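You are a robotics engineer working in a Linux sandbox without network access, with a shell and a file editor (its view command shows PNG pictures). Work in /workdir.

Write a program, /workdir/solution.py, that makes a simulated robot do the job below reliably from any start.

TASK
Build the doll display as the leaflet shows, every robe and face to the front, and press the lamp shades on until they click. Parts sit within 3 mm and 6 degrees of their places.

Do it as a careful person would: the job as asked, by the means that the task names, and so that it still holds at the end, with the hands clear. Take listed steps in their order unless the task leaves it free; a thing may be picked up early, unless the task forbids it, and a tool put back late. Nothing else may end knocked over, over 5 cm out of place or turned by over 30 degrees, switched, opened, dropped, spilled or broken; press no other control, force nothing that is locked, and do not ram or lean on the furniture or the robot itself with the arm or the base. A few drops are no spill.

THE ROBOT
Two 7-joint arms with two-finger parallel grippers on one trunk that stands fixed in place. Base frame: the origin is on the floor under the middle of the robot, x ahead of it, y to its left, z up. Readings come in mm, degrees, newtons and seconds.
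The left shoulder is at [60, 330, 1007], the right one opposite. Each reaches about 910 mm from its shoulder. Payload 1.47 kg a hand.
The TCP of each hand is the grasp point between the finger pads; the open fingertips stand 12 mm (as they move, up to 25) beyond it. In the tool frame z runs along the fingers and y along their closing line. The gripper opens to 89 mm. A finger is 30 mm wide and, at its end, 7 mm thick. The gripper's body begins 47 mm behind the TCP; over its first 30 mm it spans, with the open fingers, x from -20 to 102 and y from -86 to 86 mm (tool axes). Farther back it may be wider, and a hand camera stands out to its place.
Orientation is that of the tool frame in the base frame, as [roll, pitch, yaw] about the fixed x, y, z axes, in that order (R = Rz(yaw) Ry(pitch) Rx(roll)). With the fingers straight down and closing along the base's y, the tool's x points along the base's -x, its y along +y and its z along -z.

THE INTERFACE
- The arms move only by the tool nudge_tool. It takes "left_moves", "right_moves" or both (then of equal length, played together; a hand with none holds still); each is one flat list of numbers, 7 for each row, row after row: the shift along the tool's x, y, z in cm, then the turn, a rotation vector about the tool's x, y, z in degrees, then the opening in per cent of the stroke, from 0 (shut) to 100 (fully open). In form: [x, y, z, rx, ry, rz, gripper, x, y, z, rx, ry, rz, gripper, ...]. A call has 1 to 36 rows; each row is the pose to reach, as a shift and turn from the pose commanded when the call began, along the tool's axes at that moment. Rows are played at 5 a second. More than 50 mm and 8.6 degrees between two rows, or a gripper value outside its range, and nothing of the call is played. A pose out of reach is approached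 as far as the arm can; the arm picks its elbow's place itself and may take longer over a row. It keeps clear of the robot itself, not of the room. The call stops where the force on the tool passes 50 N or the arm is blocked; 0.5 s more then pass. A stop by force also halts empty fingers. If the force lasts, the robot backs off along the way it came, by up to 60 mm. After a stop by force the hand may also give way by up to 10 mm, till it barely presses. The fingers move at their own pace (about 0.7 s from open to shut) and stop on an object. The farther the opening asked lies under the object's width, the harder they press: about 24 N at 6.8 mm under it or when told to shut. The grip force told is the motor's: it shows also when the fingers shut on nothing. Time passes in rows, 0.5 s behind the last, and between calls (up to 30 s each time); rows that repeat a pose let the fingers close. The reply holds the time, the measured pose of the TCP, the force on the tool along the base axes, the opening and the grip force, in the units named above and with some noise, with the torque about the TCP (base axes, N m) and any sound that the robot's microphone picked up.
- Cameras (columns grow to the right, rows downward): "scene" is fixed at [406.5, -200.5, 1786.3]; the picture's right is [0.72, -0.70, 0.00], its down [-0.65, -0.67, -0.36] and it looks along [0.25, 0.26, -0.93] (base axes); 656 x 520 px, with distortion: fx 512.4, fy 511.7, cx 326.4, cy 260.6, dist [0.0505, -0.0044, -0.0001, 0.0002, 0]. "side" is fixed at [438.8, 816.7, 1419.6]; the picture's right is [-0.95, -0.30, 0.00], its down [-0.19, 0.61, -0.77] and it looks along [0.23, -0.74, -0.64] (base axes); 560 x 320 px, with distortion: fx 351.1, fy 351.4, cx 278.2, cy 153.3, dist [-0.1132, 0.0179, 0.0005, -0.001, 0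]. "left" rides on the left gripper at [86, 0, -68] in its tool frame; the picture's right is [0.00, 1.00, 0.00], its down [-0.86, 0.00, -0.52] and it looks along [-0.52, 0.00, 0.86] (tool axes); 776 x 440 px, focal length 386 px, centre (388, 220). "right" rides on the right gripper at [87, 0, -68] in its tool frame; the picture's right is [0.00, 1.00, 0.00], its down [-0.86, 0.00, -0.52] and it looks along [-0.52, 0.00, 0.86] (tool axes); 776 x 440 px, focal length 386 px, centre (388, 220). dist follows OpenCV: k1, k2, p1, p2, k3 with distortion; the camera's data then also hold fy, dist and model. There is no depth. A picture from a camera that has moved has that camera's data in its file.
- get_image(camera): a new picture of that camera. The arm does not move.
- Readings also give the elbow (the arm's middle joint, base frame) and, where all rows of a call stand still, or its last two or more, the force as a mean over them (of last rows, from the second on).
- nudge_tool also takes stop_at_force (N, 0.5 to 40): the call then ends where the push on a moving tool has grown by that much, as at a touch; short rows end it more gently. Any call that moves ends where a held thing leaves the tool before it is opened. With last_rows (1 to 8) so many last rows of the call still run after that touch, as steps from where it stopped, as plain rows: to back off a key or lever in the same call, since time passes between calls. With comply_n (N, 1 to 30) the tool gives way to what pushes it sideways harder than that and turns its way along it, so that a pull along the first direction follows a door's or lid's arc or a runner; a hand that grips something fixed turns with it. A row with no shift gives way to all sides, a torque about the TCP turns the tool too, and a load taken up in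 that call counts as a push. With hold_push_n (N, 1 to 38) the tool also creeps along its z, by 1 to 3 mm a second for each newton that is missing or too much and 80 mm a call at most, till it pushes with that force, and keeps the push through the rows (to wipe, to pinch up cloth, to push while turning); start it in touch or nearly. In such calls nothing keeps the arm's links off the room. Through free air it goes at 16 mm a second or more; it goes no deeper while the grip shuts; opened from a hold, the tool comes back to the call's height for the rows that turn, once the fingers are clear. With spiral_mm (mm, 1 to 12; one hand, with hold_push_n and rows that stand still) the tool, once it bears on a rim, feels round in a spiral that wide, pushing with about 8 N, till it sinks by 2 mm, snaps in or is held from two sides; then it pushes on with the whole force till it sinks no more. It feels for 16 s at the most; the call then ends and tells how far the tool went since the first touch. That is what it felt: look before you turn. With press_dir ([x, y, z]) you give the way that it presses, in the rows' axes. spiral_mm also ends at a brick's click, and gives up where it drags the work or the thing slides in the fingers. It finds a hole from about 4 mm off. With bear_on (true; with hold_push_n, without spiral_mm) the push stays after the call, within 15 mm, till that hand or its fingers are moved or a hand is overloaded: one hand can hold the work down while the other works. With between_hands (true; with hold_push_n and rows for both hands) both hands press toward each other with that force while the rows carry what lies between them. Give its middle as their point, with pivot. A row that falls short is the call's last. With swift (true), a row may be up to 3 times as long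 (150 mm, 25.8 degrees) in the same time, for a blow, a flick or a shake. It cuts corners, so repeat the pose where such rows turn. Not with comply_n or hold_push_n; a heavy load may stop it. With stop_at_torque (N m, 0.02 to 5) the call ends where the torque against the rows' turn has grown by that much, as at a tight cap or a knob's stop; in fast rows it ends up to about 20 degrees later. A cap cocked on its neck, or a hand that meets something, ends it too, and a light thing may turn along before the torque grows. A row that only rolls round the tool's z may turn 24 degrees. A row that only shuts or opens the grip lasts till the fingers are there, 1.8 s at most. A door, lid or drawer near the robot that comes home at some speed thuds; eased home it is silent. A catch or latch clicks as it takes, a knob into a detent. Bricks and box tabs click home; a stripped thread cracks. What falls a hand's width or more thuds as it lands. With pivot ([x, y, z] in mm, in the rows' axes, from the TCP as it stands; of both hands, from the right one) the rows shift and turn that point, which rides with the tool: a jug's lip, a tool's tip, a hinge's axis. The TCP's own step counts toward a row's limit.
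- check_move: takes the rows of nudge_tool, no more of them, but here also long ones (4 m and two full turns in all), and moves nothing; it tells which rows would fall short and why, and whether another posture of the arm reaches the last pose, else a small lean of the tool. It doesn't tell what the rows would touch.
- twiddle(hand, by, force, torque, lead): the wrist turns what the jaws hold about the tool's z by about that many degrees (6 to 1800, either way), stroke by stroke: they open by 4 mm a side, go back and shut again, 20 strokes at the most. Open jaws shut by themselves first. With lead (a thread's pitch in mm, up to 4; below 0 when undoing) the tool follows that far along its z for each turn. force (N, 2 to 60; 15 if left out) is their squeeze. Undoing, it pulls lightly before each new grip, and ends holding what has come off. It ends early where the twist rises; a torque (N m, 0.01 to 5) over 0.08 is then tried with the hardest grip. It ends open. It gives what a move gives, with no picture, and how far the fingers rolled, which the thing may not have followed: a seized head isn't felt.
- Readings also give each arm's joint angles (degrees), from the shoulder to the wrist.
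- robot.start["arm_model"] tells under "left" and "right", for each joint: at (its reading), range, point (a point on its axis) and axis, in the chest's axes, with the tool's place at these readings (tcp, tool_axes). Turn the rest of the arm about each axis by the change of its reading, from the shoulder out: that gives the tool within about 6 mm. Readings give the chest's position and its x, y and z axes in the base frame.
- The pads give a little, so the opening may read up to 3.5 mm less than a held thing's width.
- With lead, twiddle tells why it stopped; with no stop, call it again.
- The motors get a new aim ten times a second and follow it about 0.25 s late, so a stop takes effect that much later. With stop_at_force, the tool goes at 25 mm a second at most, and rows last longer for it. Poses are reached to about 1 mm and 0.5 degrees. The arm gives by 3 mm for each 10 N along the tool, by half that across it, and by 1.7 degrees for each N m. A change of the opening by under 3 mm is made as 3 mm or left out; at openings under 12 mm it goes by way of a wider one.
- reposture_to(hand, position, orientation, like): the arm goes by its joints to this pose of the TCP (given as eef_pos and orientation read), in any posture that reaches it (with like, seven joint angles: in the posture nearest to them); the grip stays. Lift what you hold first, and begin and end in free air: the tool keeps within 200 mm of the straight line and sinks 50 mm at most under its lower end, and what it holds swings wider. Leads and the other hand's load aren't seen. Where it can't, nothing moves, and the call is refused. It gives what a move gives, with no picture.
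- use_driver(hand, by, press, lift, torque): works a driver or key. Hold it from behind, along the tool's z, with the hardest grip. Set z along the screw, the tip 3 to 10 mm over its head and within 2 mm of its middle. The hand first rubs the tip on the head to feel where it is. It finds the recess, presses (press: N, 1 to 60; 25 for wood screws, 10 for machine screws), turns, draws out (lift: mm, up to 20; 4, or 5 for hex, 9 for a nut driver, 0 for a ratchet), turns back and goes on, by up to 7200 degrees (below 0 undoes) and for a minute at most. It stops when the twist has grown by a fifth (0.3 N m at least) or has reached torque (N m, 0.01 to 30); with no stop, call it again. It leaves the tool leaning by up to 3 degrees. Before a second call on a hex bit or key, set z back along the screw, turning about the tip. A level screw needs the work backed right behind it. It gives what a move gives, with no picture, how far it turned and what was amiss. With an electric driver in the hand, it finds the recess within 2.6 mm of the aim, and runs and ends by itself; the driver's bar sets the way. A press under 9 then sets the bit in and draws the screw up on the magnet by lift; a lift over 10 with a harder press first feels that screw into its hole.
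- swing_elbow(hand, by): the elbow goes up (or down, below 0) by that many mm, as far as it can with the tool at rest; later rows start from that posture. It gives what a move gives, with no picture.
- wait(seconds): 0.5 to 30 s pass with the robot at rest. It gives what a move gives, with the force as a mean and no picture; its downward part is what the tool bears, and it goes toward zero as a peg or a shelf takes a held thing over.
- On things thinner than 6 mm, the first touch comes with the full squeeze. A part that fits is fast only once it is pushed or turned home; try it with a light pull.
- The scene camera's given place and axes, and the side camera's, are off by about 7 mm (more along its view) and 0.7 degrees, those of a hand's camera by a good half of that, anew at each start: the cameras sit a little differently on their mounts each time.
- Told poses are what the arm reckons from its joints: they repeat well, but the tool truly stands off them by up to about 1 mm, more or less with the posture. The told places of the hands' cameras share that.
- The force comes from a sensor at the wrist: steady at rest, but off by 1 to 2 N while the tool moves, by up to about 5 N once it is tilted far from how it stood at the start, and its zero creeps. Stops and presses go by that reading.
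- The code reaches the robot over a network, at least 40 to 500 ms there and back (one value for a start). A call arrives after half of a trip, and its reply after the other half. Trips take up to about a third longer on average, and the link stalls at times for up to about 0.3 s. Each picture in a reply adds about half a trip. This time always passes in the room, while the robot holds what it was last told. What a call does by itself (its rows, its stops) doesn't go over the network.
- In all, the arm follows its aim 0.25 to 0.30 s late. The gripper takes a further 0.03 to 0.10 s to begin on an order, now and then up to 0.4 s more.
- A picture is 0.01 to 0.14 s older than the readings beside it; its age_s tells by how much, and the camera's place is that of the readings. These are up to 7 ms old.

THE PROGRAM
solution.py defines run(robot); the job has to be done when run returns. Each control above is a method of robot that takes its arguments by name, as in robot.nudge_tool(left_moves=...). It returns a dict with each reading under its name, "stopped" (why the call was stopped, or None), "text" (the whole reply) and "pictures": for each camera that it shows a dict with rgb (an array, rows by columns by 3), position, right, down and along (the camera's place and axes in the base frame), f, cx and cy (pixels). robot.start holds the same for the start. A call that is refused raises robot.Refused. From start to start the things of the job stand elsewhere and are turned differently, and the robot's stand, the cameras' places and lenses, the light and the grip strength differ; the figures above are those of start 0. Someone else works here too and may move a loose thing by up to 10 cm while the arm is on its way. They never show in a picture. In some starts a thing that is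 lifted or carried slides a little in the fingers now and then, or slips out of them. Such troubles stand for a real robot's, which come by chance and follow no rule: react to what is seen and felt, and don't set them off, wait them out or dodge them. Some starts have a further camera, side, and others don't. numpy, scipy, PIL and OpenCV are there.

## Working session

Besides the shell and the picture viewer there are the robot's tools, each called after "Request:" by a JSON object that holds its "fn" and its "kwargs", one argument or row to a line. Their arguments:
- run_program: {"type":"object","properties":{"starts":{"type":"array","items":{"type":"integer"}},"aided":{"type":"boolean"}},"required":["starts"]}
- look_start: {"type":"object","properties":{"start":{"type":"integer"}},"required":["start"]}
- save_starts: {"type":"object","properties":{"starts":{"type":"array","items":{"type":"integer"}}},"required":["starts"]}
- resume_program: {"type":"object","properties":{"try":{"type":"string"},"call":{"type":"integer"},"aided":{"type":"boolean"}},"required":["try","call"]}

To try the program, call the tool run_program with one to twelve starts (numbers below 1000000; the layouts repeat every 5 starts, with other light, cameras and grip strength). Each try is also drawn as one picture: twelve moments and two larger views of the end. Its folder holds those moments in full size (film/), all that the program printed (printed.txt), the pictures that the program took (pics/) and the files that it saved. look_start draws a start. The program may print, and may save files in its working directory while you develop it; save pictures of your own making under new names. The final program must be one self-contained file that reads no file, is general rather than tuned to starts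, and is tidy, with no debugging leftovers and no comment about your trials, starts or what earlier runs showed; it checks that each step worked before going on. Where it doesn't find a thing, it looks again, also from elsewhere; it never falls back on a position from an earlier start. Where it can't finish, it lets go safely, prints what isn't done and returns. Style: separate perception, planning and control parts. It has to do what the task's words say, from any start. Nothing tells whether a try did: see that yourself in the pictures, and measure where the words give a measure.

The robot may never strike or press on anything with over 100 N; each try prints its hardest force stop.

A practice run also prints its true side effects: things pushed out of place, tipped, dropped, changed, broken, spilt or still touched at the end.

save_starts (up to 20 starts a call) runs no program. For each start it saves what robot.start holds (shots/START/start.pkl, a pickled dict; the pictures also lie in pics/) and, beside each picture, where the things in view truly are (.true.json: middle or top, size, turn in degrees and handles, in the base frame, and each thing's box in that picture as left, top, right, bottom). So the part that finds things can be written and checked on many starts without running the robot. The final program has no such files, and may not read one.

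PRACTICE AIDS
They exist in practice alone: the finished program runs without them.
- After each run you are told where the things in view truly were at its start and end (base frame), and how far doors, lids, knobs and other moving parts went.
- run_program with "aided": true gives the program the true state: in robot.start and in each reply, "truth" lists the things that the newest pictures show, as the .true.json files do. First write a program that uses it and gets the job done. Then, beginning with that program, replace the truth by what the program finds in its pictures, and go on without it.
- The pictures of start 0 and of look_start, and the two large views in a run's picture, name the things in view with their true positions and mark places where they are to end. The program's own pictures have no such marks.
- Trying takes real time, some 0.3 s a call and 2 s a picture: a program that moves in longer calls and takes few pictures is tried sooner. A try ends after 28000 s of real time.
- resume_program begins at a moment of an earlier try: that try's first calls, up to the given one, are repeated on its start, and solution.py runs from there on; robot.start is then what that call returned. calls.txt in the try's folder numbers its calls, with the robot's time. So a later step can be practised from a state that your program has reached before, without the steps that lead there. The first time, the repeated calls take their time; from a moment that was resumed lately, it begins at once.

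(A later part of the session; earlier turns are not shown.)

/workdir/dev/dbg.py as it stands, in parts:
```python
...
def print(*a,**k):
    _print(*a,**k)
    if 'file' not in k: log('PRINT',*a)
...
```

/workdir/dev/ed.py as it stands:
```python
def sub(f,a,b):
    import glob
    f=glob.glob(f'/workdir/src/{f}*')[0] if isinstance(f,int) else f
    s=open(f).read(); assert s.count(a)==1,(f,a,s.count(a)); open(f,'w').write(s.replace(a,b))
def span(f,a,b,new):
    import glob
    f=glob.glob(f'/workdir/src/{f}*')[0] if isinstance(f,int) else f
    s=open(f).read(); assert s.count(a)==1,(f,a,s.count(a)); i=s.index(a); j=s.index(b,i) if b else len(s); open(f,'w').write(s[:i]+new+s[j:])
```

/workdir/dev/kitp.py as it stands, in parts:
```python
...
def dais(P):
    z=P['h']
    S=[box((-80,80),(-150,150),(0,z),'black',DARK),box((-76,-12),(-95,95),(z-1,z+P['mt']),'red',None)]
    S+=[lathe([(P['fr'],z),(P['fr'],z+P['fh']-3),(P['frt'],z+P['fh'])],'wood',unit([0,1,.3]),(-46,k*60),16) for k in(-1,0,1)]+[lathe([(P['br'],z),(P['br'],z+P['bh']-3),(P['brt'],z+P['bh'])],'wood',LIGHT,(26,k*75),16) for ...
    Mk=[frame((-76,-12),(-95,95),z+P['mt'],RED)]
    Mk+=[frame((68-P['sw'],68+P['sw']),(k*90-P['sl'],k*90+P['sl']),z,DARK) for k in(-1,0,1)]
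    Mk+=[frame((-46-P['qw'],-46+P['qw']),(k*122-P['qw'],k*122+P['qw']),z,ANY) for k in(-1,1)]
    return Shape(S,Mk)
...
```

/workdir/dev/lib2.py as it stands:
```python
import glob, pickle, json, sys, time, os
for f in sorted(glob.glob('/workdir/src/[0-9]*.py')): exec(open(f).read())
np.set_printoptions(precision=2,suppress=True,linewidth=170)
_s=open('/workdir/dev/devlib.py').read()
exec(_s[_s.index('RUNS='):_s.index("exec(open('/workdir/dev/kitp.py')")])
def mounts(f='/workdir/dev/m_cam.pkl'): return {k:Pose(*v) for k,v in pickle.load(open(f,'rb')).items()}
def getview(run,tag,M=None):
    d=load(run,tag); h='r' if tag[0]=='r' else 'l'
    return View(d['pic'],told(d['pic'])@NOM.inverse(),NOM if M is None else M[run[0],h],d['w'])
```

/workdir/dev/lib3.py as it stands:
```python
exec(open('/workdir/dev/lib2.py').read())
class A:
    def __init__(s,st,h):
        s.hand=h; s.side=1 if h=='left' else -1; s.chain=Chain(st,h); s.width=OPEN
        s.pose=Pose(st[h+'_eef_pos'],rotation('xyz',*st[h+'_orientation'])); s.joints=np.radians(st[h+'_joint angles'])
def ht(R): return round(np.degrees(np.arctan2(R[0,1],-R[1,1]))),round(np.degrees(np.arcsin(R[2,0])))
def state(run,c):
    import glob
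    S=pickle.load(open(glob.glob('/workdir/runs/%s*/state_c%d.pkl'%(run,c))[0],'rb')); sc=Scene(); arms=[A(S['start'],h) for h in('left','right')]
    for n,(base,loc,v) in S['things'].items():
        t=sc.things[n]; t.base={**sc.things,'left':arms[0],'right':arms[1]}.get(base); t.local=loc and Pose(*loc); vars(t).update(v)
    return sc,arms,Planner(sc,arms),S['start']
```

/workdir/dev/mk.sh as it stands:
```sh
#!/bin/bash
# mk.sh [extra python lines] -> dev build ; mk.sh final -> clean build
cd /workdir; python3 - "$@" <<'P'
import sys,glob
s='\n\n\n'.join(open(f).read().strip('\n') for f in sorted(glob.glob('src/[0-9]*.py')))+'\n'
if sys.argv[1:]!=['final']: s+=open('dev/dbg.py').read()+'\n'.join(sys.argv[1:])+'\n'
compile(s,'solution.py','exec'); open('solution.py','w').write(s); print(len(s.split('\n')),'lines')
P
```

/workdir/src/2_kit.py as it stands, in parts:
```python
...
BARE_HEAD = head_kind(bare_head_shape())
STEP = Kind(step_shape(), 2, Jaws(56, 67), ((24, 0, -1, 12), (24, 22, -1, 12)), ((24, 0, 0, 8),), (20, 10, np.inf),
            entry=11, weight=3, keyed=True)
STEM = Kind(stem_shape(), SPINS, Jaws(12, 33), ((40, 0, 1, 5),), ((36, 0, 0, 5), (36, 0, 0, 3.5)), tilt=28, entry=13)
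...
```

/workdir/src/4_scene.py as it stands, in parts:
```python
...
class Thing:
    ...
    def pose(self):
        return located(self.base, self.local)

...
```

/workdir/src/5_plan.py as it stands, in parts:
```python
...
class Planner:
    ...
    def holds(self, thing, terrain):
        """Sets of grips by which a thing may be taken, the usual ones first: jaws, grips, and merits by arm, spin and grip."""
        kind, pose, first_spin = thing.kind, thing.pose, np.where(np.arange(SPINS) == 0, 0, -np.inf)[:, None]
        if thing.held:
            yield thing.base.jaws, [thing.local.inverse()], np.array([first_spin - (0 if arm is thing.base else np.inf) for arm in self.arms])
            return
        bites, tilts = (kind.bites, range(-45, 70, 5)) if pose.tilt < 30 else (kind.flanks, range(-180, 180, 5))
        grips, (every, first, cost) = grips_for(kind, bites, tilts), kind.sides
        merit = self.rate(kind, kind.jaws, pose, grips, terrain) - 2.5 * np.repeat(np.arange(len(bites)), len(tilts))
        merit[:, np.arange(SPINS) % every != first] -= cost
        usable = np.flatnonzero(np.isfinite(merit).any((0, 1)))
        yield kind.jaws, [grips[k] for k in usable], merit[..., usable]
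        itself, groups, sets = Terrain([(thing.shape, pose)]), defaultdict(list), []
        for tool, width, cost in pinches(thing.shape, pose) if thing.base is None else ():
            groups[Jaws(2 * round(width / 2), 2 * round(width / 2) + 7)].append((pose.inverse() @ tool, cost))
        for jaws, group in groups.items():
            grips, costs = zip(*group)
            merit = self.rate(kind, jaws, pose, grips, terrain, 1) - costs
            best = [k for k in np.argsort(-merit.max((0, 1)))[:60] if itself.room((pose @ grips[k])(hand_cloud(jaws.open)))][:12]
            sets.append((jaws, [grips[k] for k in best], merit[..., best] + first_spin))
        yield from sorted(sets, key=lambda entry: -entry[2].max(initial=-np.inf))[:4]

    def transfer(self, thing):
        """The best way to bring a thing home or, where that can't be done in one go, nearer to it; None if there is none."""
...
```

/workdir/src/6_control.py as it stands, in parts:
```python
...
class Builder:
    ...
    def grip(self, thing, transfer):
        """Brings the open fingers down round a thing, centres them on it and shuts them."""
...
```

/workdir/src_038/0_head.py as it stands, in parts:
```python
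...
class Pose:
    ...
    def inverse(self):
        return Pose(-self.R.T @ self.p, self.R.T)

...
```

```bash
cd /workdir && cat src/4_scene.py
```

```text
def located(base, local):
    """The pose in the room of one that is given relative to a base."""
    return local if base is None else base.pose @ local


def foot_first(pose, point):
    """A fallen leaf's pose. Its ends look alike, but it comes down on its foot, so that is the one nearer under where it fell from."""
    upended = pose @ Pose(153.8 * UP, rotation('xyz', 180, 0, 0))
    return min(pose, upended, key=lambda pose: np.hypot(*(pose.p - point)[:2]) + 3 * pose.p[2])


class Thing:
    """A thing in the room. Its pose is kept relative to its base: a thing that bears it, an arm, or None for the floor."""

    def __init__(self, name, kind, holder=None, support=None, seat=None):
        self.name, self.kind, self.shape = name, kind, kind.shape
        self.holder, self.support, self.seat = holder, support, seat
        self.base, self.local, self.seated, self.clicked = None, None, False, False
        self.origin = None  # the base and the pose on it from which it was last lifted
        self.missed = None  # where it should have been, while it hasn't been seen again from close by

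    @property
    def known(self):
        return self.local is not None and (not isinstance(self.base, Thing) or self.base.known)

    @property
    def held(self):
        return self.base is not None and not isinstance(self.base, Thing)

    @property
    def pose(self):
        return located(self.base, self.local)

    @property
    def source(self):
        """Its pose where it last rested."""
        return located(*self.origin) if self.held else self.pose

    @property
    def middle(self):
        return self.pose(self.shape.centre)

    @property
    def top(self):
        return self.pose(self.shape.points)[:, 2].max()

    @property
    def root(self):
        return self.base.root if isinstance(self.base, Thing) else self

    @property
    def home(self):
        """Where the leaflet wants it. It faces halfway between its support's front and the display's."""
        base, front = self.support.pose, self.support.root.pose.yaw
        return Pose.upright(base(self.seat), front + wrap(base.yaw - front) / 2 * (self.support.kind.symmetry == 1))

    @property
    def turn(self):
        """How far it is turned from the leaflet's way."""
        return 0 if self.kind.symmetry == SPINS else wrap(self.pose.yaw - self.home.yaw, 360 / self.kind.symmetry)

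    @property
    def entered(self):
        """Whether it sticks in its seat, all the way or not."""
        if not (self.known and self.support and self.base is self.support):
            return False
        off = self.local.p - self.seat
        return np.hypot(*off[:2]) < 3 and off[2] < self.kind.entry - 3 and self.pose.tilt < 10

    @property
    def done(self):
        fast = self.clicked or self.kind is not SHADE
        return self.entered and self.seated and fast and abs(self.turn) < 3 and self.pose.tilt < UPRIGHT

    def put(self, pose, base):
        self.base, self.local, self.seated = base, pose if base is None else base.pose.inverse() @ pose, False

    def miss(self):
        """Notes that it isn't where it should be. If it has left the fingers, its place is unknown."""
        self.missed, self.seated = self.middle if self.missed is None else self.missed, False
        if self.held:
            self.base = self.local = None

    def seat_near(self, pose):
        """The nearest place at which it could stand properly on its base."""
        if self.base is None:
            return np.array([*pose.p[:2], TABLE])
        seats = [self.seat] if self.base is self.support else [hole.p for hole in self.base.kind.holes]
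        return min(self.base.pose(seats), key=lambda seat: np.linalg.norm(seat - pose.p))

    def seen_at(self, pose):
        """Takes a measured pose. If it stands properly its height is known, and what bears it must have moved along."""
        self.put(pose, self.base)
        if self.held or pose.tilt > 3 + self.kind.play:
            return
        off = pose.p - self.seat_near(pose)
        if abs(off[2]) > 3.5 or np.hypot(*off[:2]) > 8:
            return
        tip = np.clip(-np.degrees(pose.R[2, 0]), -self.kind.play, self.kind.play)
        pose = Pose(pose.p, rotation('ZY', pose.yaw, tip))
        if self.base:
            period = 360 / self.kind.symmetry
            turn = wrap(pose.yaw - self.base.pose.yaw, period)
            if self.base is self.support:
                pose = pose @ Pose.upright((0, 0, 0), self.base.pose.yaw + turn - pose.yaw)
            root = self.root
            root.local = root.local.shifted(off * (1, 1, 0)).turned(turn * (self.kind is STEP) * UP, pose.p)
        self.put(pose.shifted(-off[2] * UP), self.base)
        self.seated = True

    def rests_on(self, other):
        return isinstance(self.base, Thing) and (self.base is other or self.base.rests_on(other))


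class Scene:
    """Where the things are, as far as the pictures have shown."""
    # The share of its edges that a thing has to show: where it is expected, elsewhere, and to end a search.
    FAIR, GOOD, SURE = 0.5, 0.6, 0.7

    def __init__(self):
        self.things = {name: Thing(name, kind) for name, kind in FIXTURES.items()}
        holes = {name: iter(kind.holes) for name, kind in FIXTURES.items()}
        for name, kind, holder, support, seat in LEAFLET:
            thing = self.things[name] = Thing(name, kind, self.things.get(holder), self.things[support], seat)
            if holder:
                thing.base, thing.local = thing.holder, next(holes[holder])
        self.dais, self.parts = self.things['dais'], [self.things[name] for name, *_ in LEAFLET]

    def bodies(self, without=None, bearing=True):
        """The shapes and poses of the known things at rest, less one of them and, unless bearing, what it bears."""
        return [(thing.shape, thing.pose) for thing in self.things.values()
                if thing.known and not thing.root.held and thing is not without and (bearing or not thing.rests_on(without))]

    def held_by(self, arm):
        return next((thing for thing in self.parts if thing.base is arm), None)

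    def free_holes(self, thing):
        """The poses in a thing's holder at which no other thing stands."""
        taken = [other.pose.p for other in self.parts if other.known and other.base is thing.holder and other is not thing]
        holes = [thing.holder.pose @ hole for hole in thing.holder.kind.holes]
        return [hole for hole in holes if all(np.linalg.norm(p - hole.p) > 15 for p in taken)]

    def stack(self, thing):
        """A thing and all that it bears."""
        return [other for other in self.things.values() if other is thing or (other.known and other.rests_on(thing))]

    def load(self, thing, pose=Pose()):
        """A thing's shape and those of all that it bears, each with its pose."""
        return [(thing.shape, pose)] + [body for other in self.things.values() if other.base is thing and other.local
                                        for body in self.load(other, pose @ other.local)]

    @staticmethod
    def best_views(shape, pose, views, count=4):
        """The nearest views that have a shape at this pose in sight, all from the same hand."""
        middle = pose(shape.centre)
        views = [view for view in views if view.shows(middle, -0.7 * shape.radius if shape.radius > 45 else 5)]
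        views.sort(key=lambda view: np.linalg.norm(view.camera.p - middle))
        mount = max((view.mount for view in views), key=[view.mount for view in views[:count]].count, default=None)
        return [view for view in views if view.mount is mount][:count]

    def in_sight(self, thing, views):
        """Whether the views should show enough of a thing to tell where it is."""
        return sum(len(Outline(thing.shape, thing.pose, view, self.bodies(thing)).points) for view in views) > 30 * max(1, thing.shape.radius / 70)

    def fit(self, thing, shape, guess, views, reach=3., rise=1., lean=0.05, method=Fit):
        """A pose near a guess: within about reach sideways, rise upward and lean in degrees."""
        turn = min(10., np.degrees(reach / shape.radius))
        if guess.tilt > 8:
            return method(shape, guess, views, [reach] * 3 + [turn, turn, 3 * turn], self.bodies(thing), guess.R)
        slack = [reach, reach, rise, lean, max(lean, thing.kind.play), turn]
        return method(shape, guess, views, slack, self.bodies(thing), guess.R, (0, 0, 0))

    def accept(self, thing, fit, least=FAIR):
        shown = fit.score > least and fit.count >= 20
        if shown:
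            thing.seen_at(fit.pose)
        return shown

    def track(self, thing, views, least=FAIR, **slack):
        """Corrects a thing's pose by the views; tells whether they show it there."""
        return self.accept(thing, self.fit(thing, thing.shape, thing.pose, views, method=simplest_fit, **slack), least)

    def track_held(self, thing, view):
        """The same for a thing in the fingers. It may slide down in them, but it can't come nearer to the camera."""
        pivot = thing.pose.inverse()(view.tool.p + 8 * view.tool.R[:, 2]) * UP
        lean = 4 if thing.shape.radius < 45 else 1
        slack = [3, 1, 3, lean, 1.5 * lean, lean]
        before = thing.pose(pivot)
        shown = self.accept(thing, simplest_fit(thing.shape, thing.pose, [view], slack, (), view.tool.R, pivot))
        away = unit(before - view.camera.p)
        thing.put(thing.pose.shifted(max(0, (before - thing.pose(pivot)) @ away) * away), thing.base)
        return shown

    def respin(self, thing, views):
        """Finds out anew which way a small thing faces."""
        if thing.kind.symmetry < SPINS and thing.shape.radius < 45:
            thing.seen_at(best_spin(thing.shape, thing.pose, views, self.bodies(thing)))

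    def merit(self, thing, shape, pose, reach, views):
        """How well the views agree with a shape near a guess (0 to 1; a leaning pose counts less), and the pose at which they do."""
        views = self.best_views(shape, pose, views)
        if not views:
            return 0, pose
        pose = self.fit(thing, shape, pose, views, reach).pose
        if shape.marks and shape.radius < 45:
            pose = best_spin(shape, pose, views[:3], self.bodies(thing))
        fit = self.fit(thing, shape, pose, views, reach / 3)
        return fit.score * min(1., fit.count / 30) - 0.04 * (pose.tilt > 5), fit.pose

    def guesses(self, thing, shape, last, views):
        """Groups of (pose, base) at which a thing may be, each with how far it may be off; the likelier groups first."""
        if last:
            yield [last], 2.5
        if thing.holder and thing.holder.known:
            yield [(hole, thing.holder) for hole in self.free_holes(thing)], 2.5
        if thing.origin and thing.support.known:
            yield [(thing.home, thing.support)], 2.5
        known, rough = self.bodies(thing), 4 + shape.radius / 15
        ground = Terrain(known if thing.support else [])
        variants = [Pose.upright((0, 0, 0), 180)] if thing.support is None else [Pose((0, y, 0)) for y in (-25, 25) if thing.kind is STEP]
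        poses = [] if thing.holder else propose(shape, views, known, ground, False, thing.missed)
        yield [(pose @ variant, None) for pose in poses for variant in [Pose()] + variants], rough
        if thing.support:
            yield [(pose, None) for pose in propose(shape, views, known, ground, True, thing.missed)], rough

    def find(self, thing, views):
        """Looks for a thing where it was, then all over the views; tells whether it was found."""
        load = self.load(thing)
        shape = assembly(load) if len(load) > 1 else thing.shape
        if thing.known and not self.best_views(shape, thing.pose, views):
            return False
        last, thing.local = (thing.pose, thing.base) if thing.known else None, None
        found = [(self.GOOD, None, None)]
        for group, reach in self.guesses(thing, shape, last, views):
            found += [(*self.merit(thing, shape, pose, reach, views), base) for pose, base in group]
            merit, pose, base = max(found, key=lambda entry: entry[0])
            if merit > self.SURE and thing.missed is None and pose.tilt < 8:
                break
        if pose:
            thing.base = base
            thing.seen_at(foot_first(pose, thing.missed) if thing.kind is LEAF and thing.missed is not None else pose)
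        elif last:
            thing.put(*last)
        return pose is not None

    def confirm(self, thing, views):
        """Tells whether a thing clearly still stands where it stood. Its pose changes no more than the views demand."""
        views = self.best_views(thing.shape, thing.pose, views) if thing.seated else []
        if views:
            self.respin(thing, views[:3])
        return bool(views) and self.track(thing, views, self.SURE, reach=2.)

    def update(self, views):
        """Brings the things in sight up to date, but for the parts that are done."""
        for thing in self.things.values():
            if not (thing.root.held or thing.done or self.confirm(thing, views)):
                self.find(thing, views)
```

```bash
cd /workdir && cat src/0_head.py src/1_solids.py
```

```text
"""Builds the doll display of the leaflet with two arms and their hand cameras.

Lengths are in mm and angles in degrees. A thing's frame has its origin under its middle, x to its back,
y to the left as seen from the front, and z up.
"""
from collections import Counter, defaultdict
from contextlib import suppress
from dataclasses import dataclass
from functools import cached_property, lru_cache
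from itertools import product

import cv2
import numpy as np
from scipy.linalg import eigvalsh
from scipy.ndimage import gaussian_filter1d, maximum_filter, maximum_filter1d
from scipy.spatial import ConvexHull
from scipy.spatial.transform import Rotation

# ------------------------------------------------------------------------------------------------ geometry

UP = np.array([0., 0., 1.])


def unit(v):
    v = np.asarray(v, float)
    return v / np.maximum(np.linalg.norm(v, axis=-1, keepdims=True), 1e-9)


def wrap(angle, period=360.):
    return (angle + period / 2) % period - period / 2


def rotation(axes, *angles):
    """Rotation matrices for angles (numbers or arrays) about the named axes, as scipy names them."""
    return Rotation.from_euler(axes, np.stack(np.broadcast_arrays(*angles), axis=-1), degrees=True).as_matrix()


class Pose:
    """A place and a rotation. a @ b chains two poses; a(points) maps points."""

    def __init__(self, p=(0, 0, 0), R=None):
        self.p = np.array(p, float)
        self.R = np.eye(3) if R is None else np.array(R, float)

    @staticmethod
    def upright(p, yaw=0.):
        return Pose(p, rotation('xyz', 0, 0, yaw))

    def __matmul__(self, other):
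        return Pose(self(other.p), self.R @ other.R)

    def __call__(self, points):
        return np.asarray(points, float) @ self.R.T + self.p

    def inverse(self):
        return Pose(-self.R.T @ self.p, self.R.T)

    def shifted(self, by):
        return Pose(self.p + by, self.R)

    def turned(self, rotvec, about):
        """This pose after a turn (a rotation vector in the outer axes) about a point."""
        turn = Rotation.from_rotvec(np.array(rotvec, float), degrees=True).as_matrix()
        return Pose(about + turn @ (self.p - about), turn @ self.R)

    def turn_to(self, other):
        return Rotation.from_matrix(other.R @ self.R.T).as_rotvec(degrees=True)

    def toward(self, other, share):
        return self.turned(share * self.turn_to(other), self.p).shifted(share * (other.p - self.p))

    @property
    def yaw(self):
        return np.degrees(np.arctan2(self.R[1, 0] - self.R[0, 1], self.R[0, 0] + self.R[1, 1]))

    @property
    def tilt(self):
        return np.degrees(np.arccos(np.clip(self.R[2, 2], -1, 1)))


def ring(radius, z, at=(0, 0), count=40):
    """A closed level circle, counter-clockwise."""
    angle = np.linspace(0, 2 * np.pi, count + 1)
    return np.c_[at[0] + radius * np.cos(angle), at[1] + radius * np.sin(angle), np.full(count + 1, z)]


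FACINGS = unit(np.concatenate([ring(np.cos(e), np.sin(e), count=16)[:-1] for e in np.radians([-60, -30, 0, 15, 30, 60])]
                              + [[UP, -UP]]))
ANY, DARK, LIGHT, RED = np.zeros(3), unit([-1, -1, -1]), unit([1, 1, 1]), unit([2, -1, -1])


class Solid:
    """A convex piece. tone: the colour direction in which its outline stands out (None: it isn't traced)."""

    def __init__(self, points, paint=None, tone=ANY):
        self.points, self.paint, self.tone = np.asarray(points, float), paint, tone
        self.centre = (self.points.min(0) + self.points.max(0)) / 2
        self.radius = np.linalg.norm(self.points - self.centre, axis=1).max()
        self.normals = FACINGS
        if len(self.points) <= 40:
            self.normals = np.unique(ConvexHull(self.points).equations[:, :3].round(5), axis=0)
        self.offsets = (self.points @ self.normals.T).max(0)

    def distance(self, points):
        return (points @ self.normals.T - self.offsets).max(-1)

    def crossing(self, origins, ways, grow=0.):
        """How far along their ways lines enter and leave the piece, grown by so many mm."""
        rate = ways @ self.normals.T
        at = (self.offsets + grow - origins @ self.normals.T) / np.where(np.abs(rate) < 1e-9, 1e-9, rate)
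        return np.where(rate <= -1e-9, at, -np.inf).max(-1), np.where(rate > -1e-9, at, np.inf).min(-1)

    def surface(self, spacing):
        """Points spread over the piece's faces, and the normals there."""
        hull, random = ConvexHull(self.points), np.random.default_rng(0)
        corners = self.points[hull.simplices]
        area = np.cumsum(np.linalg.norm(np.cross(corners[:, 1] - corners[:, 0], corners[:, 2] - corners[:, 0]), axis=1)) / 2
        faces = np.searchsorted(area, np.arange(0, area[-1], spacing ** 2))
        return np.einsum('nk,nkc->nc', random.dirichlet([1, 1, 1], len(faces)), corners[faces]), hull.equations[faces, :3]


class Mark:
    """A painted edge or a rim. Seen from outside, the side that has the tone lies left of its points' way.

    It shows where the sine of the viewing angle is over grazing.
    """

    def __init__(self, points, normals, tone, grazing=0.25):
        self.points, self.tone, self.grazing = np.asarray(points, float), tone, grazing
        self.normals = np.broadcast_to(unit(normals), self.points.shape)


class Shape:
    """Solids and marks, true to within roughness. white tells which points of the surface are painted over in white."""

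    def __init__(self, solids, marks=(), white=None, roughness=0.45):
        self.solids, self.marks, self.white, self.roughness = list(solids), list(marks), white, roughness
        self.points = np.concatenate([piece.points for piece in self.solids + self.marks])
        self.centre = (self.points.min(0) + self.points.max(0)) / 2
        self.radius = np.linalg.norm(self.points - self.centre, axis=1).max()
        self.height = self.points[:, 2].max()

    def distance(self, points):
        return np.min([solid.distance(points) for solid in self.solids], axis=0)

    def hides(self, pose, eye, points, grow=0., own=None):
        """Which points the shape hides from the eye.

        For the shape's own outline, own names each point's piece; it is also lost before another of its paint.
        """
        back = pose.inverse()
        eye, points = back(eye), back(points)
        rays, length, hidden = unit(points - eye), np.linalg.norm(points - eye, axis=1), np.zeros(len(points), bool)
        to = self.centre - eye
        if not np.any(to @ to - (rays @ to) ** 2 < (self.radius + 2) ** 2):
            return hidden
        own = np.full(len(points), -1) if own is None else own
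        paints = np.array([solid.paint for solid in self.solids] + [''] * (len(self.marks) + 1))[own]
        for index, solid in enumerate(self.solids):
            to = solid.centre - eye
            near = (to @ to - (rays @ to) ** 2 < (solid.radius + 2) ** 2) & (own != index)
            if near.any():
                alike = paints[near] == solid.paint
                enter, leave = solid.crossing(eye, rays[near], np.where(alike, 0.1, grow)[:, None])
                hidden[near] |= (enter < leave) & (leave > 0) & (alike | (enter < length[near] - 0.5))
        return hidden

    @cached_property
    def spots(self):
        """Some 200 points of the painted outer surface: places, normals and paints."""
        solids = [solid for solid in self.solids if solid.paint]
        spacing = np.sqrt(sum(ConvexHull(solid.points).area for solid in solids) / 240)
        samples = [solid.surface(spacing) for solid in solids]
        points, normals = (np.concatenate(part) for part in zip(*samples))
        paints = np.repeat([PAINTS.index(solid.paint) for solid in solids], [len(places) for places, _ in samples])
        if self.white:
            paints[self.white(points)] = PAINTS.index('white')
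        outer = self.distance(points + 0.2 * normals) > -0.6
        return points[outer], normals[outer], paints[outer]


def assembly(bodies):
    """One shape from several, each at its pose."""
    return Shape([Solid(pose(solid.points), solid.paint, solid.tone) for shape, pose in bodies for solid in shape.solids],
                 [Mark(pose(mark.points), mark.normals @ pose.R.T, mark.tone, mark.grazing)
                  for shape, pose in bodies for mark in shape.marks])


def lathe(profile, paint=None, tone=ANY, at=(0, 0), count=40):
    return Solid(np.concatenate([ring(r, z, at, count)[:-1] for r, z in profile]), paint, tone)


def arc(radius, z, rise, start=-87, end=87):
    """The profile of an upright ellipsoid between two latitudes."""
    return [(radius * np.cos(e), z + rise * np.sin(e)) for e in np.radians(np.linspace(start, end, (end - start) // 8))]


def box(x, y, z, paint=None, tone=ANY):
    return Solid(list(product(x, y, z)), paint, tone)


def frame(x, y, z, tone):
    """A level rectangle whose inside has the tone."""
    return Mark([(x[i], y[j], z) for i, j in ((0, 0), (1, 0), (1, 1), (0, 1), (0, 0))], UP, tone)


def lacquered(x, y, z, tone):
    """The outline of a glossy box. A side that is seen at a grazing angle mirrors the table, so its upper edge shows."""
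    corners, marks = frame(x, y, 0, tone).points, []
    for a, b in zip(corners, corners[1:]):
        outward = np.cross(b - a, UP)
        marks += [Mark(np.linspace(a, b, 7) + z[1] * UP, -outward, tone, -0.2), Mark(np.linspace(a, b, 7) + z[0] * UP, outward, tone, 0.3)]
    return marks


def motif(radius, z, rise, half, tone):
    """A mark on an ellipsoid's front, from the (longitude, latitude) of its right half, taken upward."""
    whole = np.radians([(-a, e) for a, e in half[::-1]] + half)
    a, e = (np.interp(np.arange(0, len(whole) - 0.9, 0.2), np.arange(len(whole)), v) for v in whole.T)
    ways = np.c_[-np.cos(e) * np.cos(a), -np.cos(e) * np.sin(a), np.sin(e)]
    return Mark(ways * [radius, radius, rise] + [0, 0, z], ways / [radius, radius, rise], tone)
```

```bash
cd /workdir && cat src/3_fit.py
```

```text
# ------------------------------------------------------------------------------------------------ perception

# Each paint's looks beside the table's grey: (red - green) and (blue - green) over brightness, and log brightness.
SWATCHES = [('grey', 0, 0, 0), ('grey', 0, 0, -0.35), ('black', 0.05, -0.02, -0.8), ('black', 0.1, -0.08, -1.4),
            ('white', 0.03, -0.01, 0.4), ('white', 0.07, -0.07, 0.15), ('red', 0.68, 0.02, 0), ('red', 0.62, 0, -0.7),
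            ('red', 0.42, 0, 0.25), ('pink', 0.38, 0.11, 0.2), ('pink', 0.33, 0.1, -0.25), ('wood', 0.24, -0.22, 0.05),
            ('wood', 0.28, -0.24, -0.55), ('gold', 0.28, -0.44, -0.3), ('gold', 0.2, -0.45, 0.25), ('yellow', 0.21, -0.64, 0.1),
            ('blue', -0.15, 0.45, -0.5), ('purple', 0.25, 0.52, -0.3), ('green', -0.42, -0.3, -0.5)]
PAINTS = sorted({paint for paint, *_ in SWATCHES})
UNSEEN = len(PAINTS)
EXPLAINED = UNSEEN + 1  # added to the number of a paint that a known thing accounts for
FAR = 865  # the leaflet stands beyond this


def in_workspace(points):
    """Whether points lie over the part of the table that the arms can work on."""
    return np.all((points[..., :2] > (485, -560)) & (points[..., :2] < (FAR, 660)), axis=-1)


def widened(mask):
    return cv2.dilate(mask.astype(np.uint8), np.ones((5, 5), np.uint8)) > 0


class View:
    """A hand camera's picture. The camera's axes are x right, y down and z along; the fingers ride in front of it."""

    def __init__(self, picture, tool, mount, width):
        self.picture, self.tool, self.mount, self.width = picture, tool, mount, width
        self.rgb = np.asarray(picture['rgb'], np.float32)
        self.f, self.centre = picture['f'], np.array([picture['cx'], picture['cy']]) - 0.5
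        self.size = np.array(self.rgb.shape[1::-1])
        self.camera, self.riders = tool @ mount, [(fingers_shape(round(width, 1)), tool)]

    def remounted(self, mount):
        return View(self.picture, self.tool, mount, self.width)

    def shows(self, point, border=0):
        return (point - self.camera.p) @ self.camera.R[:, 2] > 20 and self.contains(self.project(point), border)

    def project(self, points):
        local = (points - self.camera.p) @ self.camera.R
        return self.centre + self.f * local[..., :2] / np.maximum(local[..., 2:], 1.)

    def at_height(self, pixels, z):
        flat = (pixels - self.centre) / self.f
        rays = np.c_[flat, np.ones(len(flat))] @ self.camera.R.T
        return self.camera.p + rays * ((z - self.camera.p[2]) / np.minimum(rays[:, 2], -1e-3))[:, None]

    def contains(self, pixels, border=3):
        return np.all((pixels > border) & (pixels < self.size - 1 - border), axis=-1)

    def sample(self, pixels):
        grid = pixels.astype(np.float32)
        return cv2.remap(self.rgb, grid[..., 0], grid[..., 1], cv2.INTER_LINEAR, borderMode=cv2.BORDER_REPLICATE)

    def layers(self, bodies):
        """The number of the uppermost solid at each pixel, from 1 on, and the solids with their shapes in this order."""
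        pieces = sorted(((pose(solid.points), solid, shape) for shape, pose in bodies for solid in shape.solids),
                        key=lambda piece: piece[0][:, 2].max())
        image = np.zeros(self.rgb.shape[:2], np.uint16)
        for number, (points, _, _) in enumerate(pieces, 1):
            cv2.fillConvexPoly(image, cv2.convexHull(self.project(points).clip(-9999, 9999).astype(np.int32)), number)
        return image, [piece[1:] for piece in pieces]

    @cached_property
    def paints(self):
        """Each pixel's paint, judged against the grey of the table. The wooden floor counts as grey."""
        pixels = np.mgrid[4:self.size[0]:8, 4:self.size[1]:8].reshape(2, -1).T
        colours = self.rgb[pixels[:, 1], pixels[:, 0]]
        plain = (np.ptp(colours, axis=1) < 0.25 * colours.max(1)) & (colours.max(1) > 90)
        table = plain & in_workspace(self.at_height(pixels, TABLE))
        grey = np.median(colours[table], axis=0) if table.sum() > 30 else np.full(3, 140.)
        relative = (cv2.blur(self.rgb, (3, 3)) + 2) / grey.astype(np.float32)
        red, green, blue = cv2.split(relative)
        bright = np.maximum(np.maximum(red, green), blue)
        warm, cool, level = (red - green) / bright, (blue - green) / bright, np.log(bright)
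        nearest = np.argmin([(warm - w) ** 2 + (cool - c) ** 2 + 0.1 * (level - l) ** 2 for _, w, c, l in SWATCHES], axis=0)
        paints = np.array([PAINTS.index(paint) for paint, *_ in SWATCHES], np.uint8)[nearest]
        wood = np.argwhere(paints == PAINTS.index('wood'))
        paints[tuple(wood[~in_workspace(self.at_height(wood[:, ::-1], TABLE))].T)] = PAINTS.index('grey')
        paints[widened(self.layers(self.riders)[0] > 0)] = UNSEEN
        return paints

    def paint_at(self, paints, points):
        pixels = self.project(points)
        inside = self.contains(pixels, 0)
        u, v = np.moveaxis(np.rint(pixels * inside[..., None]).astype(int), -1, 0)
        return np.where(inside, paints[v, u], UNSEEN)

    def explained(self, bodies):
        """The paints, with those marked that the given shapes account for."""
        paints, (layers, pieces) = self.paints.copy(), self.layers(bodies)
        for index, paint in enumerate(PAINTS):
            shows = np.array([False] + [paint == solid.paint or (paint == 'white' and bool(shape.white)) for solid, shape in pieces])
            paints[widened(shows[layers]) & (self.paints == index)] += EXPLAINED
        return paints


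def likeness(shape, places, turns, views, images):
    """For each pose, how well the paints in the views agree with the shape's and end at its outline (1 at best)."""
    points, normals, paints = shape.spots
    credit = np.tile(0.4 * np.isin(np.arange(EXPLAINED + len(PAINTS)), paints), (len(points), 1))
    credit[np.arange(len(points)), paints] = 1
    points, normals = points @ turns.transpose(0, 2, 1) + places[:, None], normals @ turns.transpose(0, 2, 1)
    total = seen = 0
    for view, image in zip(views, images):
        if not view.contains(view.project(places), -100).any():
            continue
        facing = np.einsum('hnc,hc->hn', normals, unit(view.camera.p - points[:, 0]))
        found, around = (view.paint_at(image, points + margin * normals) for margin in (0, min(9, 0.2 * shape.radius)))
        rim, facing = np.abs(facing) < 0.3, np.maximum(facing, 0)
        spill = np.sum(rim * (around == paints), axis=1) / (rim.sum(1) + 1)
        weight = facing * (found != UNSEEN) / facing.sum(1, keepdims=True)
        total = total + np.sum(weight * (credit[np.arange(len(paints)), found] - 0.7 * spill[:, None]), axis=1)
        seen = seen + np.sum(weight * np.where(found == paints + EXPLAINED, 0.15, 1), axis=1)
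    return total / np.maximum(seen, 0.6)


def spread(pixels, spacing):
    """Even samples along a polyline, as (segment, share of it); those at its sharp corners are left out."""
    steps = np.diff(pixels, axis=0)
    lengths = np.linalg.norm(steps, axis=1)
    ends = np.r_[0, np.cumsum(lengths)]
    at = np.arange(spacing / 2, min(ends[-1], 6000), spacing)
    segment, before, after = (np.clip(np.searchsorted(ends, at + d) - 1, 0, len(steps) - 1) for d in (0, -1.5, 1.5))
    smooth = np.sum(unit(steps[before]) * unit(steps[after]), axis=1) > 0.6
    return segment[smooth], ((at - ends[segment]) / np.maximum(lengths[segment], 1e-9))[smooth]


class Outline:
    """The edges of a shape that a view should show: points on the shape, outward normals in the picture, tones."""

    def __init__(self, shape, pose, view, blockers=(), spacing=3.):
        rows, first, eye = [np.zeros((0, 9))], 0, view.camera.p
        everywhere = pose(shape.points)
        for index, piece in enumerate(shape.solids + shape.marks):
            start, first = first, first + len(piece.points)
            points = everywhere[start:first]
            if piece.tone is None or ((points - eye) @ view.camera.R[:, 2]).min() < 10:
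                continue
            pixels = view.project(points)
            if isinstance(piece, Solid):
                order = cv2.convexHull(pixels.astype(np.float32), clockwise=True, returnPoints=False)[:, 0]
                order, facing = np.r_[order, order[0]], np.ones(len(points), bool)
            else:
                order = np.arange(len(points))
                facing = np.sum(piece.normals @ pose.R.T * unit(eye - points), axis=1) > piece.grazing
                if not facing.any():
                    continue
            segment, share = spread(pixels[order], spacing)
            a, b = order[segment], order[segment + 1]
            way = unit(pixels[b] - pixels[a])
            rows.append(np.c_[start + a, start + b, share, -way[:, 1], way[:, 0], np.full(len(a), index),
                              np.tile(piece.tone, (len(a), 1))][facing[a]])
        rows = np.concatenate(rows)
        a, b, share = rows[:, 0].astype(int), rows[:, 1].astype(int), rows[:, 2:3]
        points = shape.points[a] * (1 - share) + shape.points[b] * share
        world = pose(points)
        seen = view.contains(view.project(world))
        seen[seen] &= ~shape.hides(pose, eye, world[seen], -0.8, rows[seen, 5].astype(int))
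        for other, other_pose in list(blockers) + [rider for rider in view.riders if rider[0] is not shape]:
            seen[seen] &= ~other.hides(other_pose, eye, world[seen], 0.8)
        self.view, self.points, self.rows = view, points[seen], rows[seen]
        self.normals, self.tones = rows[seen, 3:5], rows[seen, 6:]
        self.allowance = max(1., shape.roughness * view.f / np.linalg.norm(pose(shape.centre) - eye))  # pixels that an edge may be off

    def across(self, pose):
        """Where the points fall, in pixels along their normals."""
        return np.sum(self.view.project(pose(self.points)) * self.normals, axis=1)

    def edge_strength(self, pose, reach):
        """How strong an edge of the right tone lies at each half pixel along each normal."""
        offsets = np.arange(-reach, reach + 0.01, 0.5)
        lines = self.view.project(pose(self.points))[:, None] + offsets[:, None] * self.normals[:, None]
        sideways = self.normals[:, None, ::-1] * [1, -1]
        colours = sum(self.view.sample(lines + k * sideways) for k in (-1, 0, 1)) / 3
        inward = -2 * gaussian_filter1d(colours, 1.2, axis=1, order=1)
        size = np.linalg.norm(inward, axis=2)
        toned = np.einsum('nsc,nc->ns', inward, self.tones)
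        return np.where(self.tones.any(1)[:, None], np.clip(2.5 * toned, 0, size), size)


def nearest_edges(strength, reach, width):
    """Offset (px) and strength of the most telling edge on each search line."""
    offsets = np.arange(-reach, reach + 0.01, 0.5)
    before, here, after = strength[:, :-2], strength[:, 1:-1], strength[:, 2:]
    merit = np.where((here > before) & (here >= after), here / (here + 12) * np.exp(-(offsets[1:-1] / width) ** 2 / 2), 0)
    best = merit.argmax(1)[:, None]
    before, here, after = (np.take_along_axis(v, best, 1)[:, 0] for v in (before, here, after))
    shift = np.clip(0.25 * (before - after) / np.minimum(before - 2 * here + after, -1e-6), -0.25, 0.25)
    return offsets[best[:, 0] + 1] + shift, np.where(merit.max(1) > 0, here, 0)


class Fit:
    """The pose at which a shape's edges lie on those in the views.

    slack is how far the guess may be off, along and about the given axes, with turns about a point of the shape.
    count is the number of edge samples that were met. score is their share, or less if few of them fix one direction.
    """

    def __init__(self, shape, guess, views, slack, blockers=(), axes=np.eye(3), pivot=None):
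        self.guess, self.slack, self.axes, self.blockers = guess, np.array(slack, float), axes, blockers
        self.sights = [(shape, view) for view in views]
        self.pivot = guess(shape.centre if pivot is None else pivot)
        self.state = np.zeros(len(slack))
        for breadth in (1., 0.25):
            self.search(breadth)
        for width in (2., 1.2, 0.7):
            self.refine(width)

    @property
    def pose(self):
        return self.pose_at(self.state)

    def pose_at(self, state):
        move = state * self.slack
        return self.guess.turned(self.axes @ move[3:6], self.pivot).shifted(self.axes @ move[:3])

    def sighted_at(self, state):
        """The pose to be drawn in each view."""
        return [self.pose_at(state)] * len(self.sights)

    def linearise(self, spacing):
        """The outlines with their poses, and how their samples move with the state."""
        steps = np.r_[np.zeros((1, len(self.state))), 1e-3 * np.eye(len(self.state))]
        outlines, slopes = [], [np.zeros((0, len(self.state)))]
        for (shape, view), poses in zip(self.sights, zip(*(self.sighted_at(self.state + step) for step in steps))):
            outline = Outline(shape, poses[0], view, self.blockers, spacing * max(1., shape.radius / 70))
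            if len(outline.points):
                places = np.array([outline.across(pose) for pose in poses])
                outlines.append((outline, poses[0]))
                slopes.append(1e3 * (places[1:] - places[0]).T)
        return outlines, np.concatenate(slopes)

    def search(self, breadth):
        """A random search over the slack that narrows in on the best overlap with strong edges."""
        outlines, slopes = self.linearise(4.5)
        if not outlines:
            return
        extent = breadth * np.percentile(np.linalg.norm(slopes, axis=1), 90)
        reach = int(np.clip(1.5 * extent + 3, 4, 90))
        strength = np.concatenate([outline.edge_strength(pose, reach) for outline, pose in outlines])
        strength = (strength / (strength + 12)).astype(np.float32)
        strength[:, [0, -1]] = 0
        random, lines = np.random.default_rng(0), np.arange(len(strength))
        tries, scatter = np.zeros((1, 6)), 0.7 * breadth
        for count in (1500, 600, 600, 600):
            tries = np.r_[tries, random.choice(tries, count) + scatter * random.normal(size=(count, 6))]
            blur = max(1., 0.25 * extent * scatter / breadth)
            table = gaussian_filter1d(maximum_filter1d(strength, 2 * int(blur) + 1, axis=1), blur, axis=1)
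            columns = np.clip(np.rint(2 * (tries @ slopes.T + reach)), 0, 4 * reach).astype(int)
            merit = table[lines, columns].mean(1) - 0.004 * np.sum((tries + self.state) ** 2, axis=1)
            tries, scatter = tries[np.argsort(-merit)[:20]], 0.35 * scatter
        self.state = self.state + tries[0]

    def refine(self, width):
        """A robust least-squares step onto the edges within about width pixels."""
        self.outlines, slopes = self.linearise(3.)
        self.score = self.count = 0
        if not self.outlines:
            return
        strength = np.concatenate([outline.edge_strength(pose, 6) for outline, pose in self.outlines])
        offsets, strength = nearest_edges(strength, 6, 1.5 * width)
        step = np.zeros(len(self.state))
        for _ in range(5):
            weights = strength ** 2 / (strength ** 2 + 100) / (1 + ((offsets - slopes @ step) / width) ** 2) ** 2
            normal = slopes.T @ (weights[:, None] * slopes) + np.eye(len(step))
            step = np.linalg.solve(normal, slopes.T @ (weights * offsets) - self.state)
        self.state = self.state + step
        self.judge(offsets - slopes @ step, strength, slopes[:, :3] / self.slack[:3])

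    def judge(self, misses, strength, shifts):
        """Sets the score. The arm's poses are a little off, so each of many views may be off as a whole."""
        met, ends = [], np.cumsum([len(outline.points) for outline, _ in self.outlines])[:-1]
        for (outline, _), miss, edge in zip(self.outlines, np.split(misses, ends), np.split(strength > 4, ends)):
            if len(self.sights) > 2:
                normals = outline.normals * (edge / (1 + (miss / 2) ** 2))[:, None]
                drift = np.linalg.solve(normals.T @ outline.normals + 5 * np.eye(2), normals.T @ miss)
                miss = miss - outline.normals @ drift.clip(-1.5, 1.5)
            met.append(edge & (np.abs(miss) < outline.allowance))
        met, floor = np.concatenate(met), 0.01 * np.sum(shifts ** 2) * np.eye(3)
        weakest = eigvalsh(shifts[met].T @ shifts[met] + met.mean() * floor, shifts.T @ shifts + floor)[0]
        self.score, self.count = min(met.mean(), weakest + 0.35), int(met.sum())


def simplest_fit(shape, guess, views, slack, *details):
    """Like Fit, but a thing is taken to have shifted or turned much only where that explains the views better."""
    best, found = -1, None
    for shifted, turned in (0.12, 0.12), (1, 0.12), (0.12, 1), (1, 1), (3.5, 3.5):
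        cost = 0.025 * (shifted + turned)
        if 0.97 - cost > best:
            fit = Fit(shape, guess, views, np.repeat([shifted, turned], 3) * slack, *details)
            if fit.score - cost > best:
                best, found = fit.score - cost, fit
    return found


class MountFit(Fit):
    """A camera's mount, refined on its own fingers and on a thing that it saw from several places."""

    def __init__(self, hand_view, shape, guess, views):
        self.guess, self.pivot, self.axes, self.blockers = guess, guess.p, np.eye(3), ()
        self.slack, self.state = np.array([4, 4, 4, 0.1, 0.1, 1, 2, 2, 2, 0.5, 0.5, 0.5]), np.zeros(12)
        self.sights = [(hand_view.riders[0][0], hand_view)] * 3 + [(shape, view) for view in views]
        for width in (3., 2., 2., 1.2, 0.7, 0.7):
            self.refine(width)
        self.mount = hand_view.camera @ self.error(self.state)

    def error(self, state):
        move = (state * self.slack)[6:]
        return Pose(move[:3], rotation('xyz', *move[3:]))

    def sighted_at(self, state):
        back, poses = self.error(state).inverse(), [Pose()] * 3 + [self.pose_at(state)] * (len(self.sights) - 3)
        return [view.camera @ back @ view.camera.inverse() @ pose for (_, view), pose in zip(self.sights, poses)]


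def fingers_view(views):
    """A view in the tool frame in which the background of several pictures is washed out, and the mount that fits it."""
    picture = dict(views[0].picture, rgb=np.percentile([view.rgb for view in views], 75, axis=0))
    view = View(picture, Pose(), views[0].mount, views[0].width)
    for slack in (7, 2):
        seen = Fit(view.riders[0][0], Pose(), [view], [slack] * 3 + [0.5] * 3, pivot=view.camera.p).pose
        view = view.remounted(seen.inverse() @ view.camera)
    return view


def whiteness(shape, pose, views, blockers):
    """Points all over a shape's main solid, each with the pixels that show it white less those that show the solid's paint."""
    main, pixels = shape.solids[0], 0
    points, normals = main.surface(main.radius / 20)
    points, normals = pose(points), normals @ pose.R.T
    for view in views:
        rays, found = view.camera.p - points, view.paint_at(view.paints, points)
        facing = np.sum(normals * unit(rays), axis=1)
        shown = (facing > 0.2) & ~shape.hides(pose, view.camera.p, points, -0.4, np.zeros(len(points), int))
        for other, other_pose in blockers:
            shown[shown] &= ~other.hides(other_pose, view.camera.p, points[shown])
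        sign = 1 * np.isin(found, [PAINTS.index('white'), PAINTS.index('grey')]) - (found == PAINTS.index(main.paint))
        pixels = pixels + sign * shown * facing * (main.radius / 20 * view.f) ** 2 / np.sum(rays ** 2, axis=1)
    return points, pixels


def best_spin(shape, pose, views, blockers):
    """The pose turned about its own axis so that the shape's edges and white patches agree best with the views."""
    points, pixels = whiteness(shape, pose, views, blockers) if shape.white else (None, None)

    def merit(turned):
        outlines = [Outline(shape, turned, view, blockers, 2.) for view in views]
        strength = np.concatenate([[]] + [o.edge_strength(turned, 2)[:, 2:-2].max(1) for o in outlines if len(o.points)])
        patches = pixels @ shape.white(turned.inverse()(points)) if shape.white else 0
        return np.sum(strength / (strength + 15) - 0.4) + patches / 30
    best = max((pose @ Pose.upright((0, 0, 0), spin) for spin in range(0, 360, 8)), key=merit)
    return best if merit(best) > merit(pose) + 8 else pose


class Terrain:
    """How high the things stand, as maps that leave more and more room round them."""
    CELL, CORNER, SIZE = 1.5, np.array([330, -720]), np.array([440, 980])
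    MARGINS = (0, 1, 2, 4, 8)  # cells

    def __init__(self, bodies):
        heights = np.full(self.SIZE, TABLE, np.float32)
        for shape, pose in bodies:
            for solid in shape.solids:
                patch = tuple(slice(along.min() - 1, along.max() + 2) for along in self.cells(pose(solid.points)))
                x, y = np.mgrid[patch] * self.CELL + self.CORNER[:, None, None]
                enter, leave = solid.crossing(pose.inverse()(np.dstack([x, y, 0 * x])), pose.R[2], 0.75)
                heights[patch] = np.maximum(heights[patch], np.where(enter < leave, leave - 0.75, 0))
        self.maps = [cv2.dilate(heights, cv2.getStructuringElement(cv2.MORPH_ELLIPSE, (2 * m + 1,) * 2)) for m in self.MARGINS]

    def cells(self, points):
        cells = np.clip(np.rint((points[..., :2] - self.CORNER) / self.CELL).astype(np.int32), 1, self.SIZE - 2)
        return cells[..., 0], cells[..., 1]

    def height(self, points):
        return self.maps[0][self.cells(points)]

    def room(self, clouds):
        """How many of the margins each cloud of points keeps. Its lowest points may come close to what is under them."""
        cells, z = self.cells(clouds), clouds[..., 2]
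        allowance = 0.3 + 0.4 * (z - z.min(-1, keepdims=True))
        return sum(np.all(z - np.minimum(allowance, 0.3 + margin * self.CELL) > heights[cells], axis=-1)
                   for margin, heights in zip(self.MARGINS, self.maps))

    def lift(self, clouds):
        """How far each cloud of points has to rise to be well clear."""
        return np.max(self.maps[-1][self.cells(clouds)] + 12 - clouds[..., 2], axis=-1)

    def admits(self, cloud):
        return self.lift(cloud) < 6


def nearness(places, point):
    """From 1 at a point down to 0 far from it; 1 everywhere without a point."""
    return 1 if point is None else 1 / (1 + np.sum((places[:, :2] - point[:2]) ** 2, axis=1) / 100 ** 2)


def seeds(shape, views, images, ground, lying, missed, random):
    """Tries that put a spot of the shape where the views agree on its paint, more of them near where it was missed.

    A try is x and y of the middle, heading, lean and spin.
    """
    points, _, paints = shape.spots
    cells = np.mgrid[488:FAR:4, -556:660:4].reshape(2, -1).T
    places = np.c_[cells, ground.height(cells) + (10 if lying else shape.centre[2])]
    found = np.array([view.paint_at(image, places) for view, image in zip(views, images)])
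    tries = []
    for paint in np.unique(paints):
        votes = nearness(cells, missed) * (np.sum(found == paint, axis=0) / (np.sum(found != UNSEEN, axis=0) + 0.5)) ** 3 + 1e-12
        count = int(300 + 2000 * np.mean(paints == paint))
        angles = random.uniform(0, 360, (count, 3)) * [1, 0.5 * lying, lying]
        spots = np.einsum('nij,nj->ni', rotation('ZYZ', *angles.T), random.choice(points[paints == paint], count) - shape.centre)
        tries.append(np.c_[random.choice(cells, count, p=votes / votes.sum()) - 0.7 * spots[:, :2], angles])
    return np.concatenate(tries)


def leaders(order, places, axes, radius, count):
    """The best few tries of each of several groups that differ in place or axis; no place has more than five of the groups."""
    groups = []
    while len(order) and len(groups) < count:
        here = np.linalg.norm(places - places[order[0]], axis=1) < radius
        alike = here[order] & (axes[order] @ axes[order[0]] > 0.75)
        groups.append(order[alike][:6])
        order = order[~(here[order] if sum(here[group[0]] for group in groups) >= 5 else alike)]
    return groups


def propose(shape, views, known, ground, lying, missed):
    """Likely poses of a shape that rests on the ground, upright or lying in any way; best first."""
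    random, images = np.random.default_rng(0), [view.explained(known) for view in views]
    tries = seeds(shape, views, images, ground, lying, missed, random)
    scatter = np.array([0.4 * shape.radius] * 2 + [40, 25 * lying, 60 * lying])
    corners, count = shape.points[ConvexHull(shape.points).vertices], 12 if lying else 3
    corners = corners[::1 + len(corners) // 100] - shape.centre
    for _ in range(6):
        turns = rotation('ZYZ', *tries[:, 2:].T)
        hulls = corners @ turns.transpose(0, 2, 1)
        places = np.c_[tries[:, :2], np.max(ground.height(hulls[..., :2] + tries[:, None, :2]) - hulls[..., 2], axis=1)] - turns @ shape.centre
        merit = likeness(shape, places, turns, views, images) * in_workspace(tries) * (0.7 + 0.3 * nearness(tries, missed))
        groups = leaders(np.argsort(-merit), tries[:, :2], turns[:, :, 2], min(shape.radius, 30), count + 2)
        best = [(merit[group[0]], Pose(places[group[0]], turns[group[0]])) for group in groups]
        tries = tries[np.concatenate(groups)]
        tries = np.r_[tries, random.choice(tries, 200 * count) + scatter * random.normal(size=(200 * count, 5))]
        scatter = 0.55 * scatter
    return [pose for merit, pose in best[:count] if merit > 0.2]
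```

```bash
cd /workdir && cp -r src src_041 && python3 - <<'P'
exec(open('dev/ed.py').read())
sub(2,"((24, 0, -1, 12), (24, 22, -1, 12)), ((24, 0, 0, 8),), (20, 10, np.inf),\n            entry=11,","((24, 0, -1, 12), (24, 22, -1, 12), (33, 0, -1, 6)), ((24, 0, 0, 8),),\n            (20, 10, np.inf), entry=11,")
sub(5,"if thing.base is None else ():","if thing.base is None and kind.weight < 1 else ():")
P
cat > /tmp/t.py <<'P'
exec(open('/workdir/dev/lib3.py').read())
sc,arms,pl,st=state('041_start73',228)
t=sc.things['step']; print(t.pose.p,t.pose.yaw,t.pose.tilt,sc.dais.pose.p,sc.dais.pose.yaw, sc.dais.pose.inverse()(t.pose.p))
tr=pl.transfer(t); print(tr and (tr.arm.hand,tr.grip.p,ht((t.pose@tr.grip).R),tr.base and tr.base.name,tr.jaws))
P
OMP_NUM_THREADS=1 python3 /tmp/t.py; awk 'length>120' src/*.py | wc -l;  awk 'length>130' src/*.py | wc -l; awk 'length>140' src/*.py | wc -l
```

```text
[607.13  79.22 740.  ] 0.5679776542411965 0.0 [725.89  57.96 740.  ] -2.186479634490286 [-119.48   16.71    0.  ]
('left', array([ 0.  ,  2.64, 50.14]), (-89, 40), 'dais', Jaws(shut=56, open=67))
104
39
8
```

```bash
cd /workdir && dev/mk.sh final
```

```text
1971 lines
```

```bash
cd /workdir && dev/mk.sh "LIMIT=6"
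```

```text
2138 lines
```

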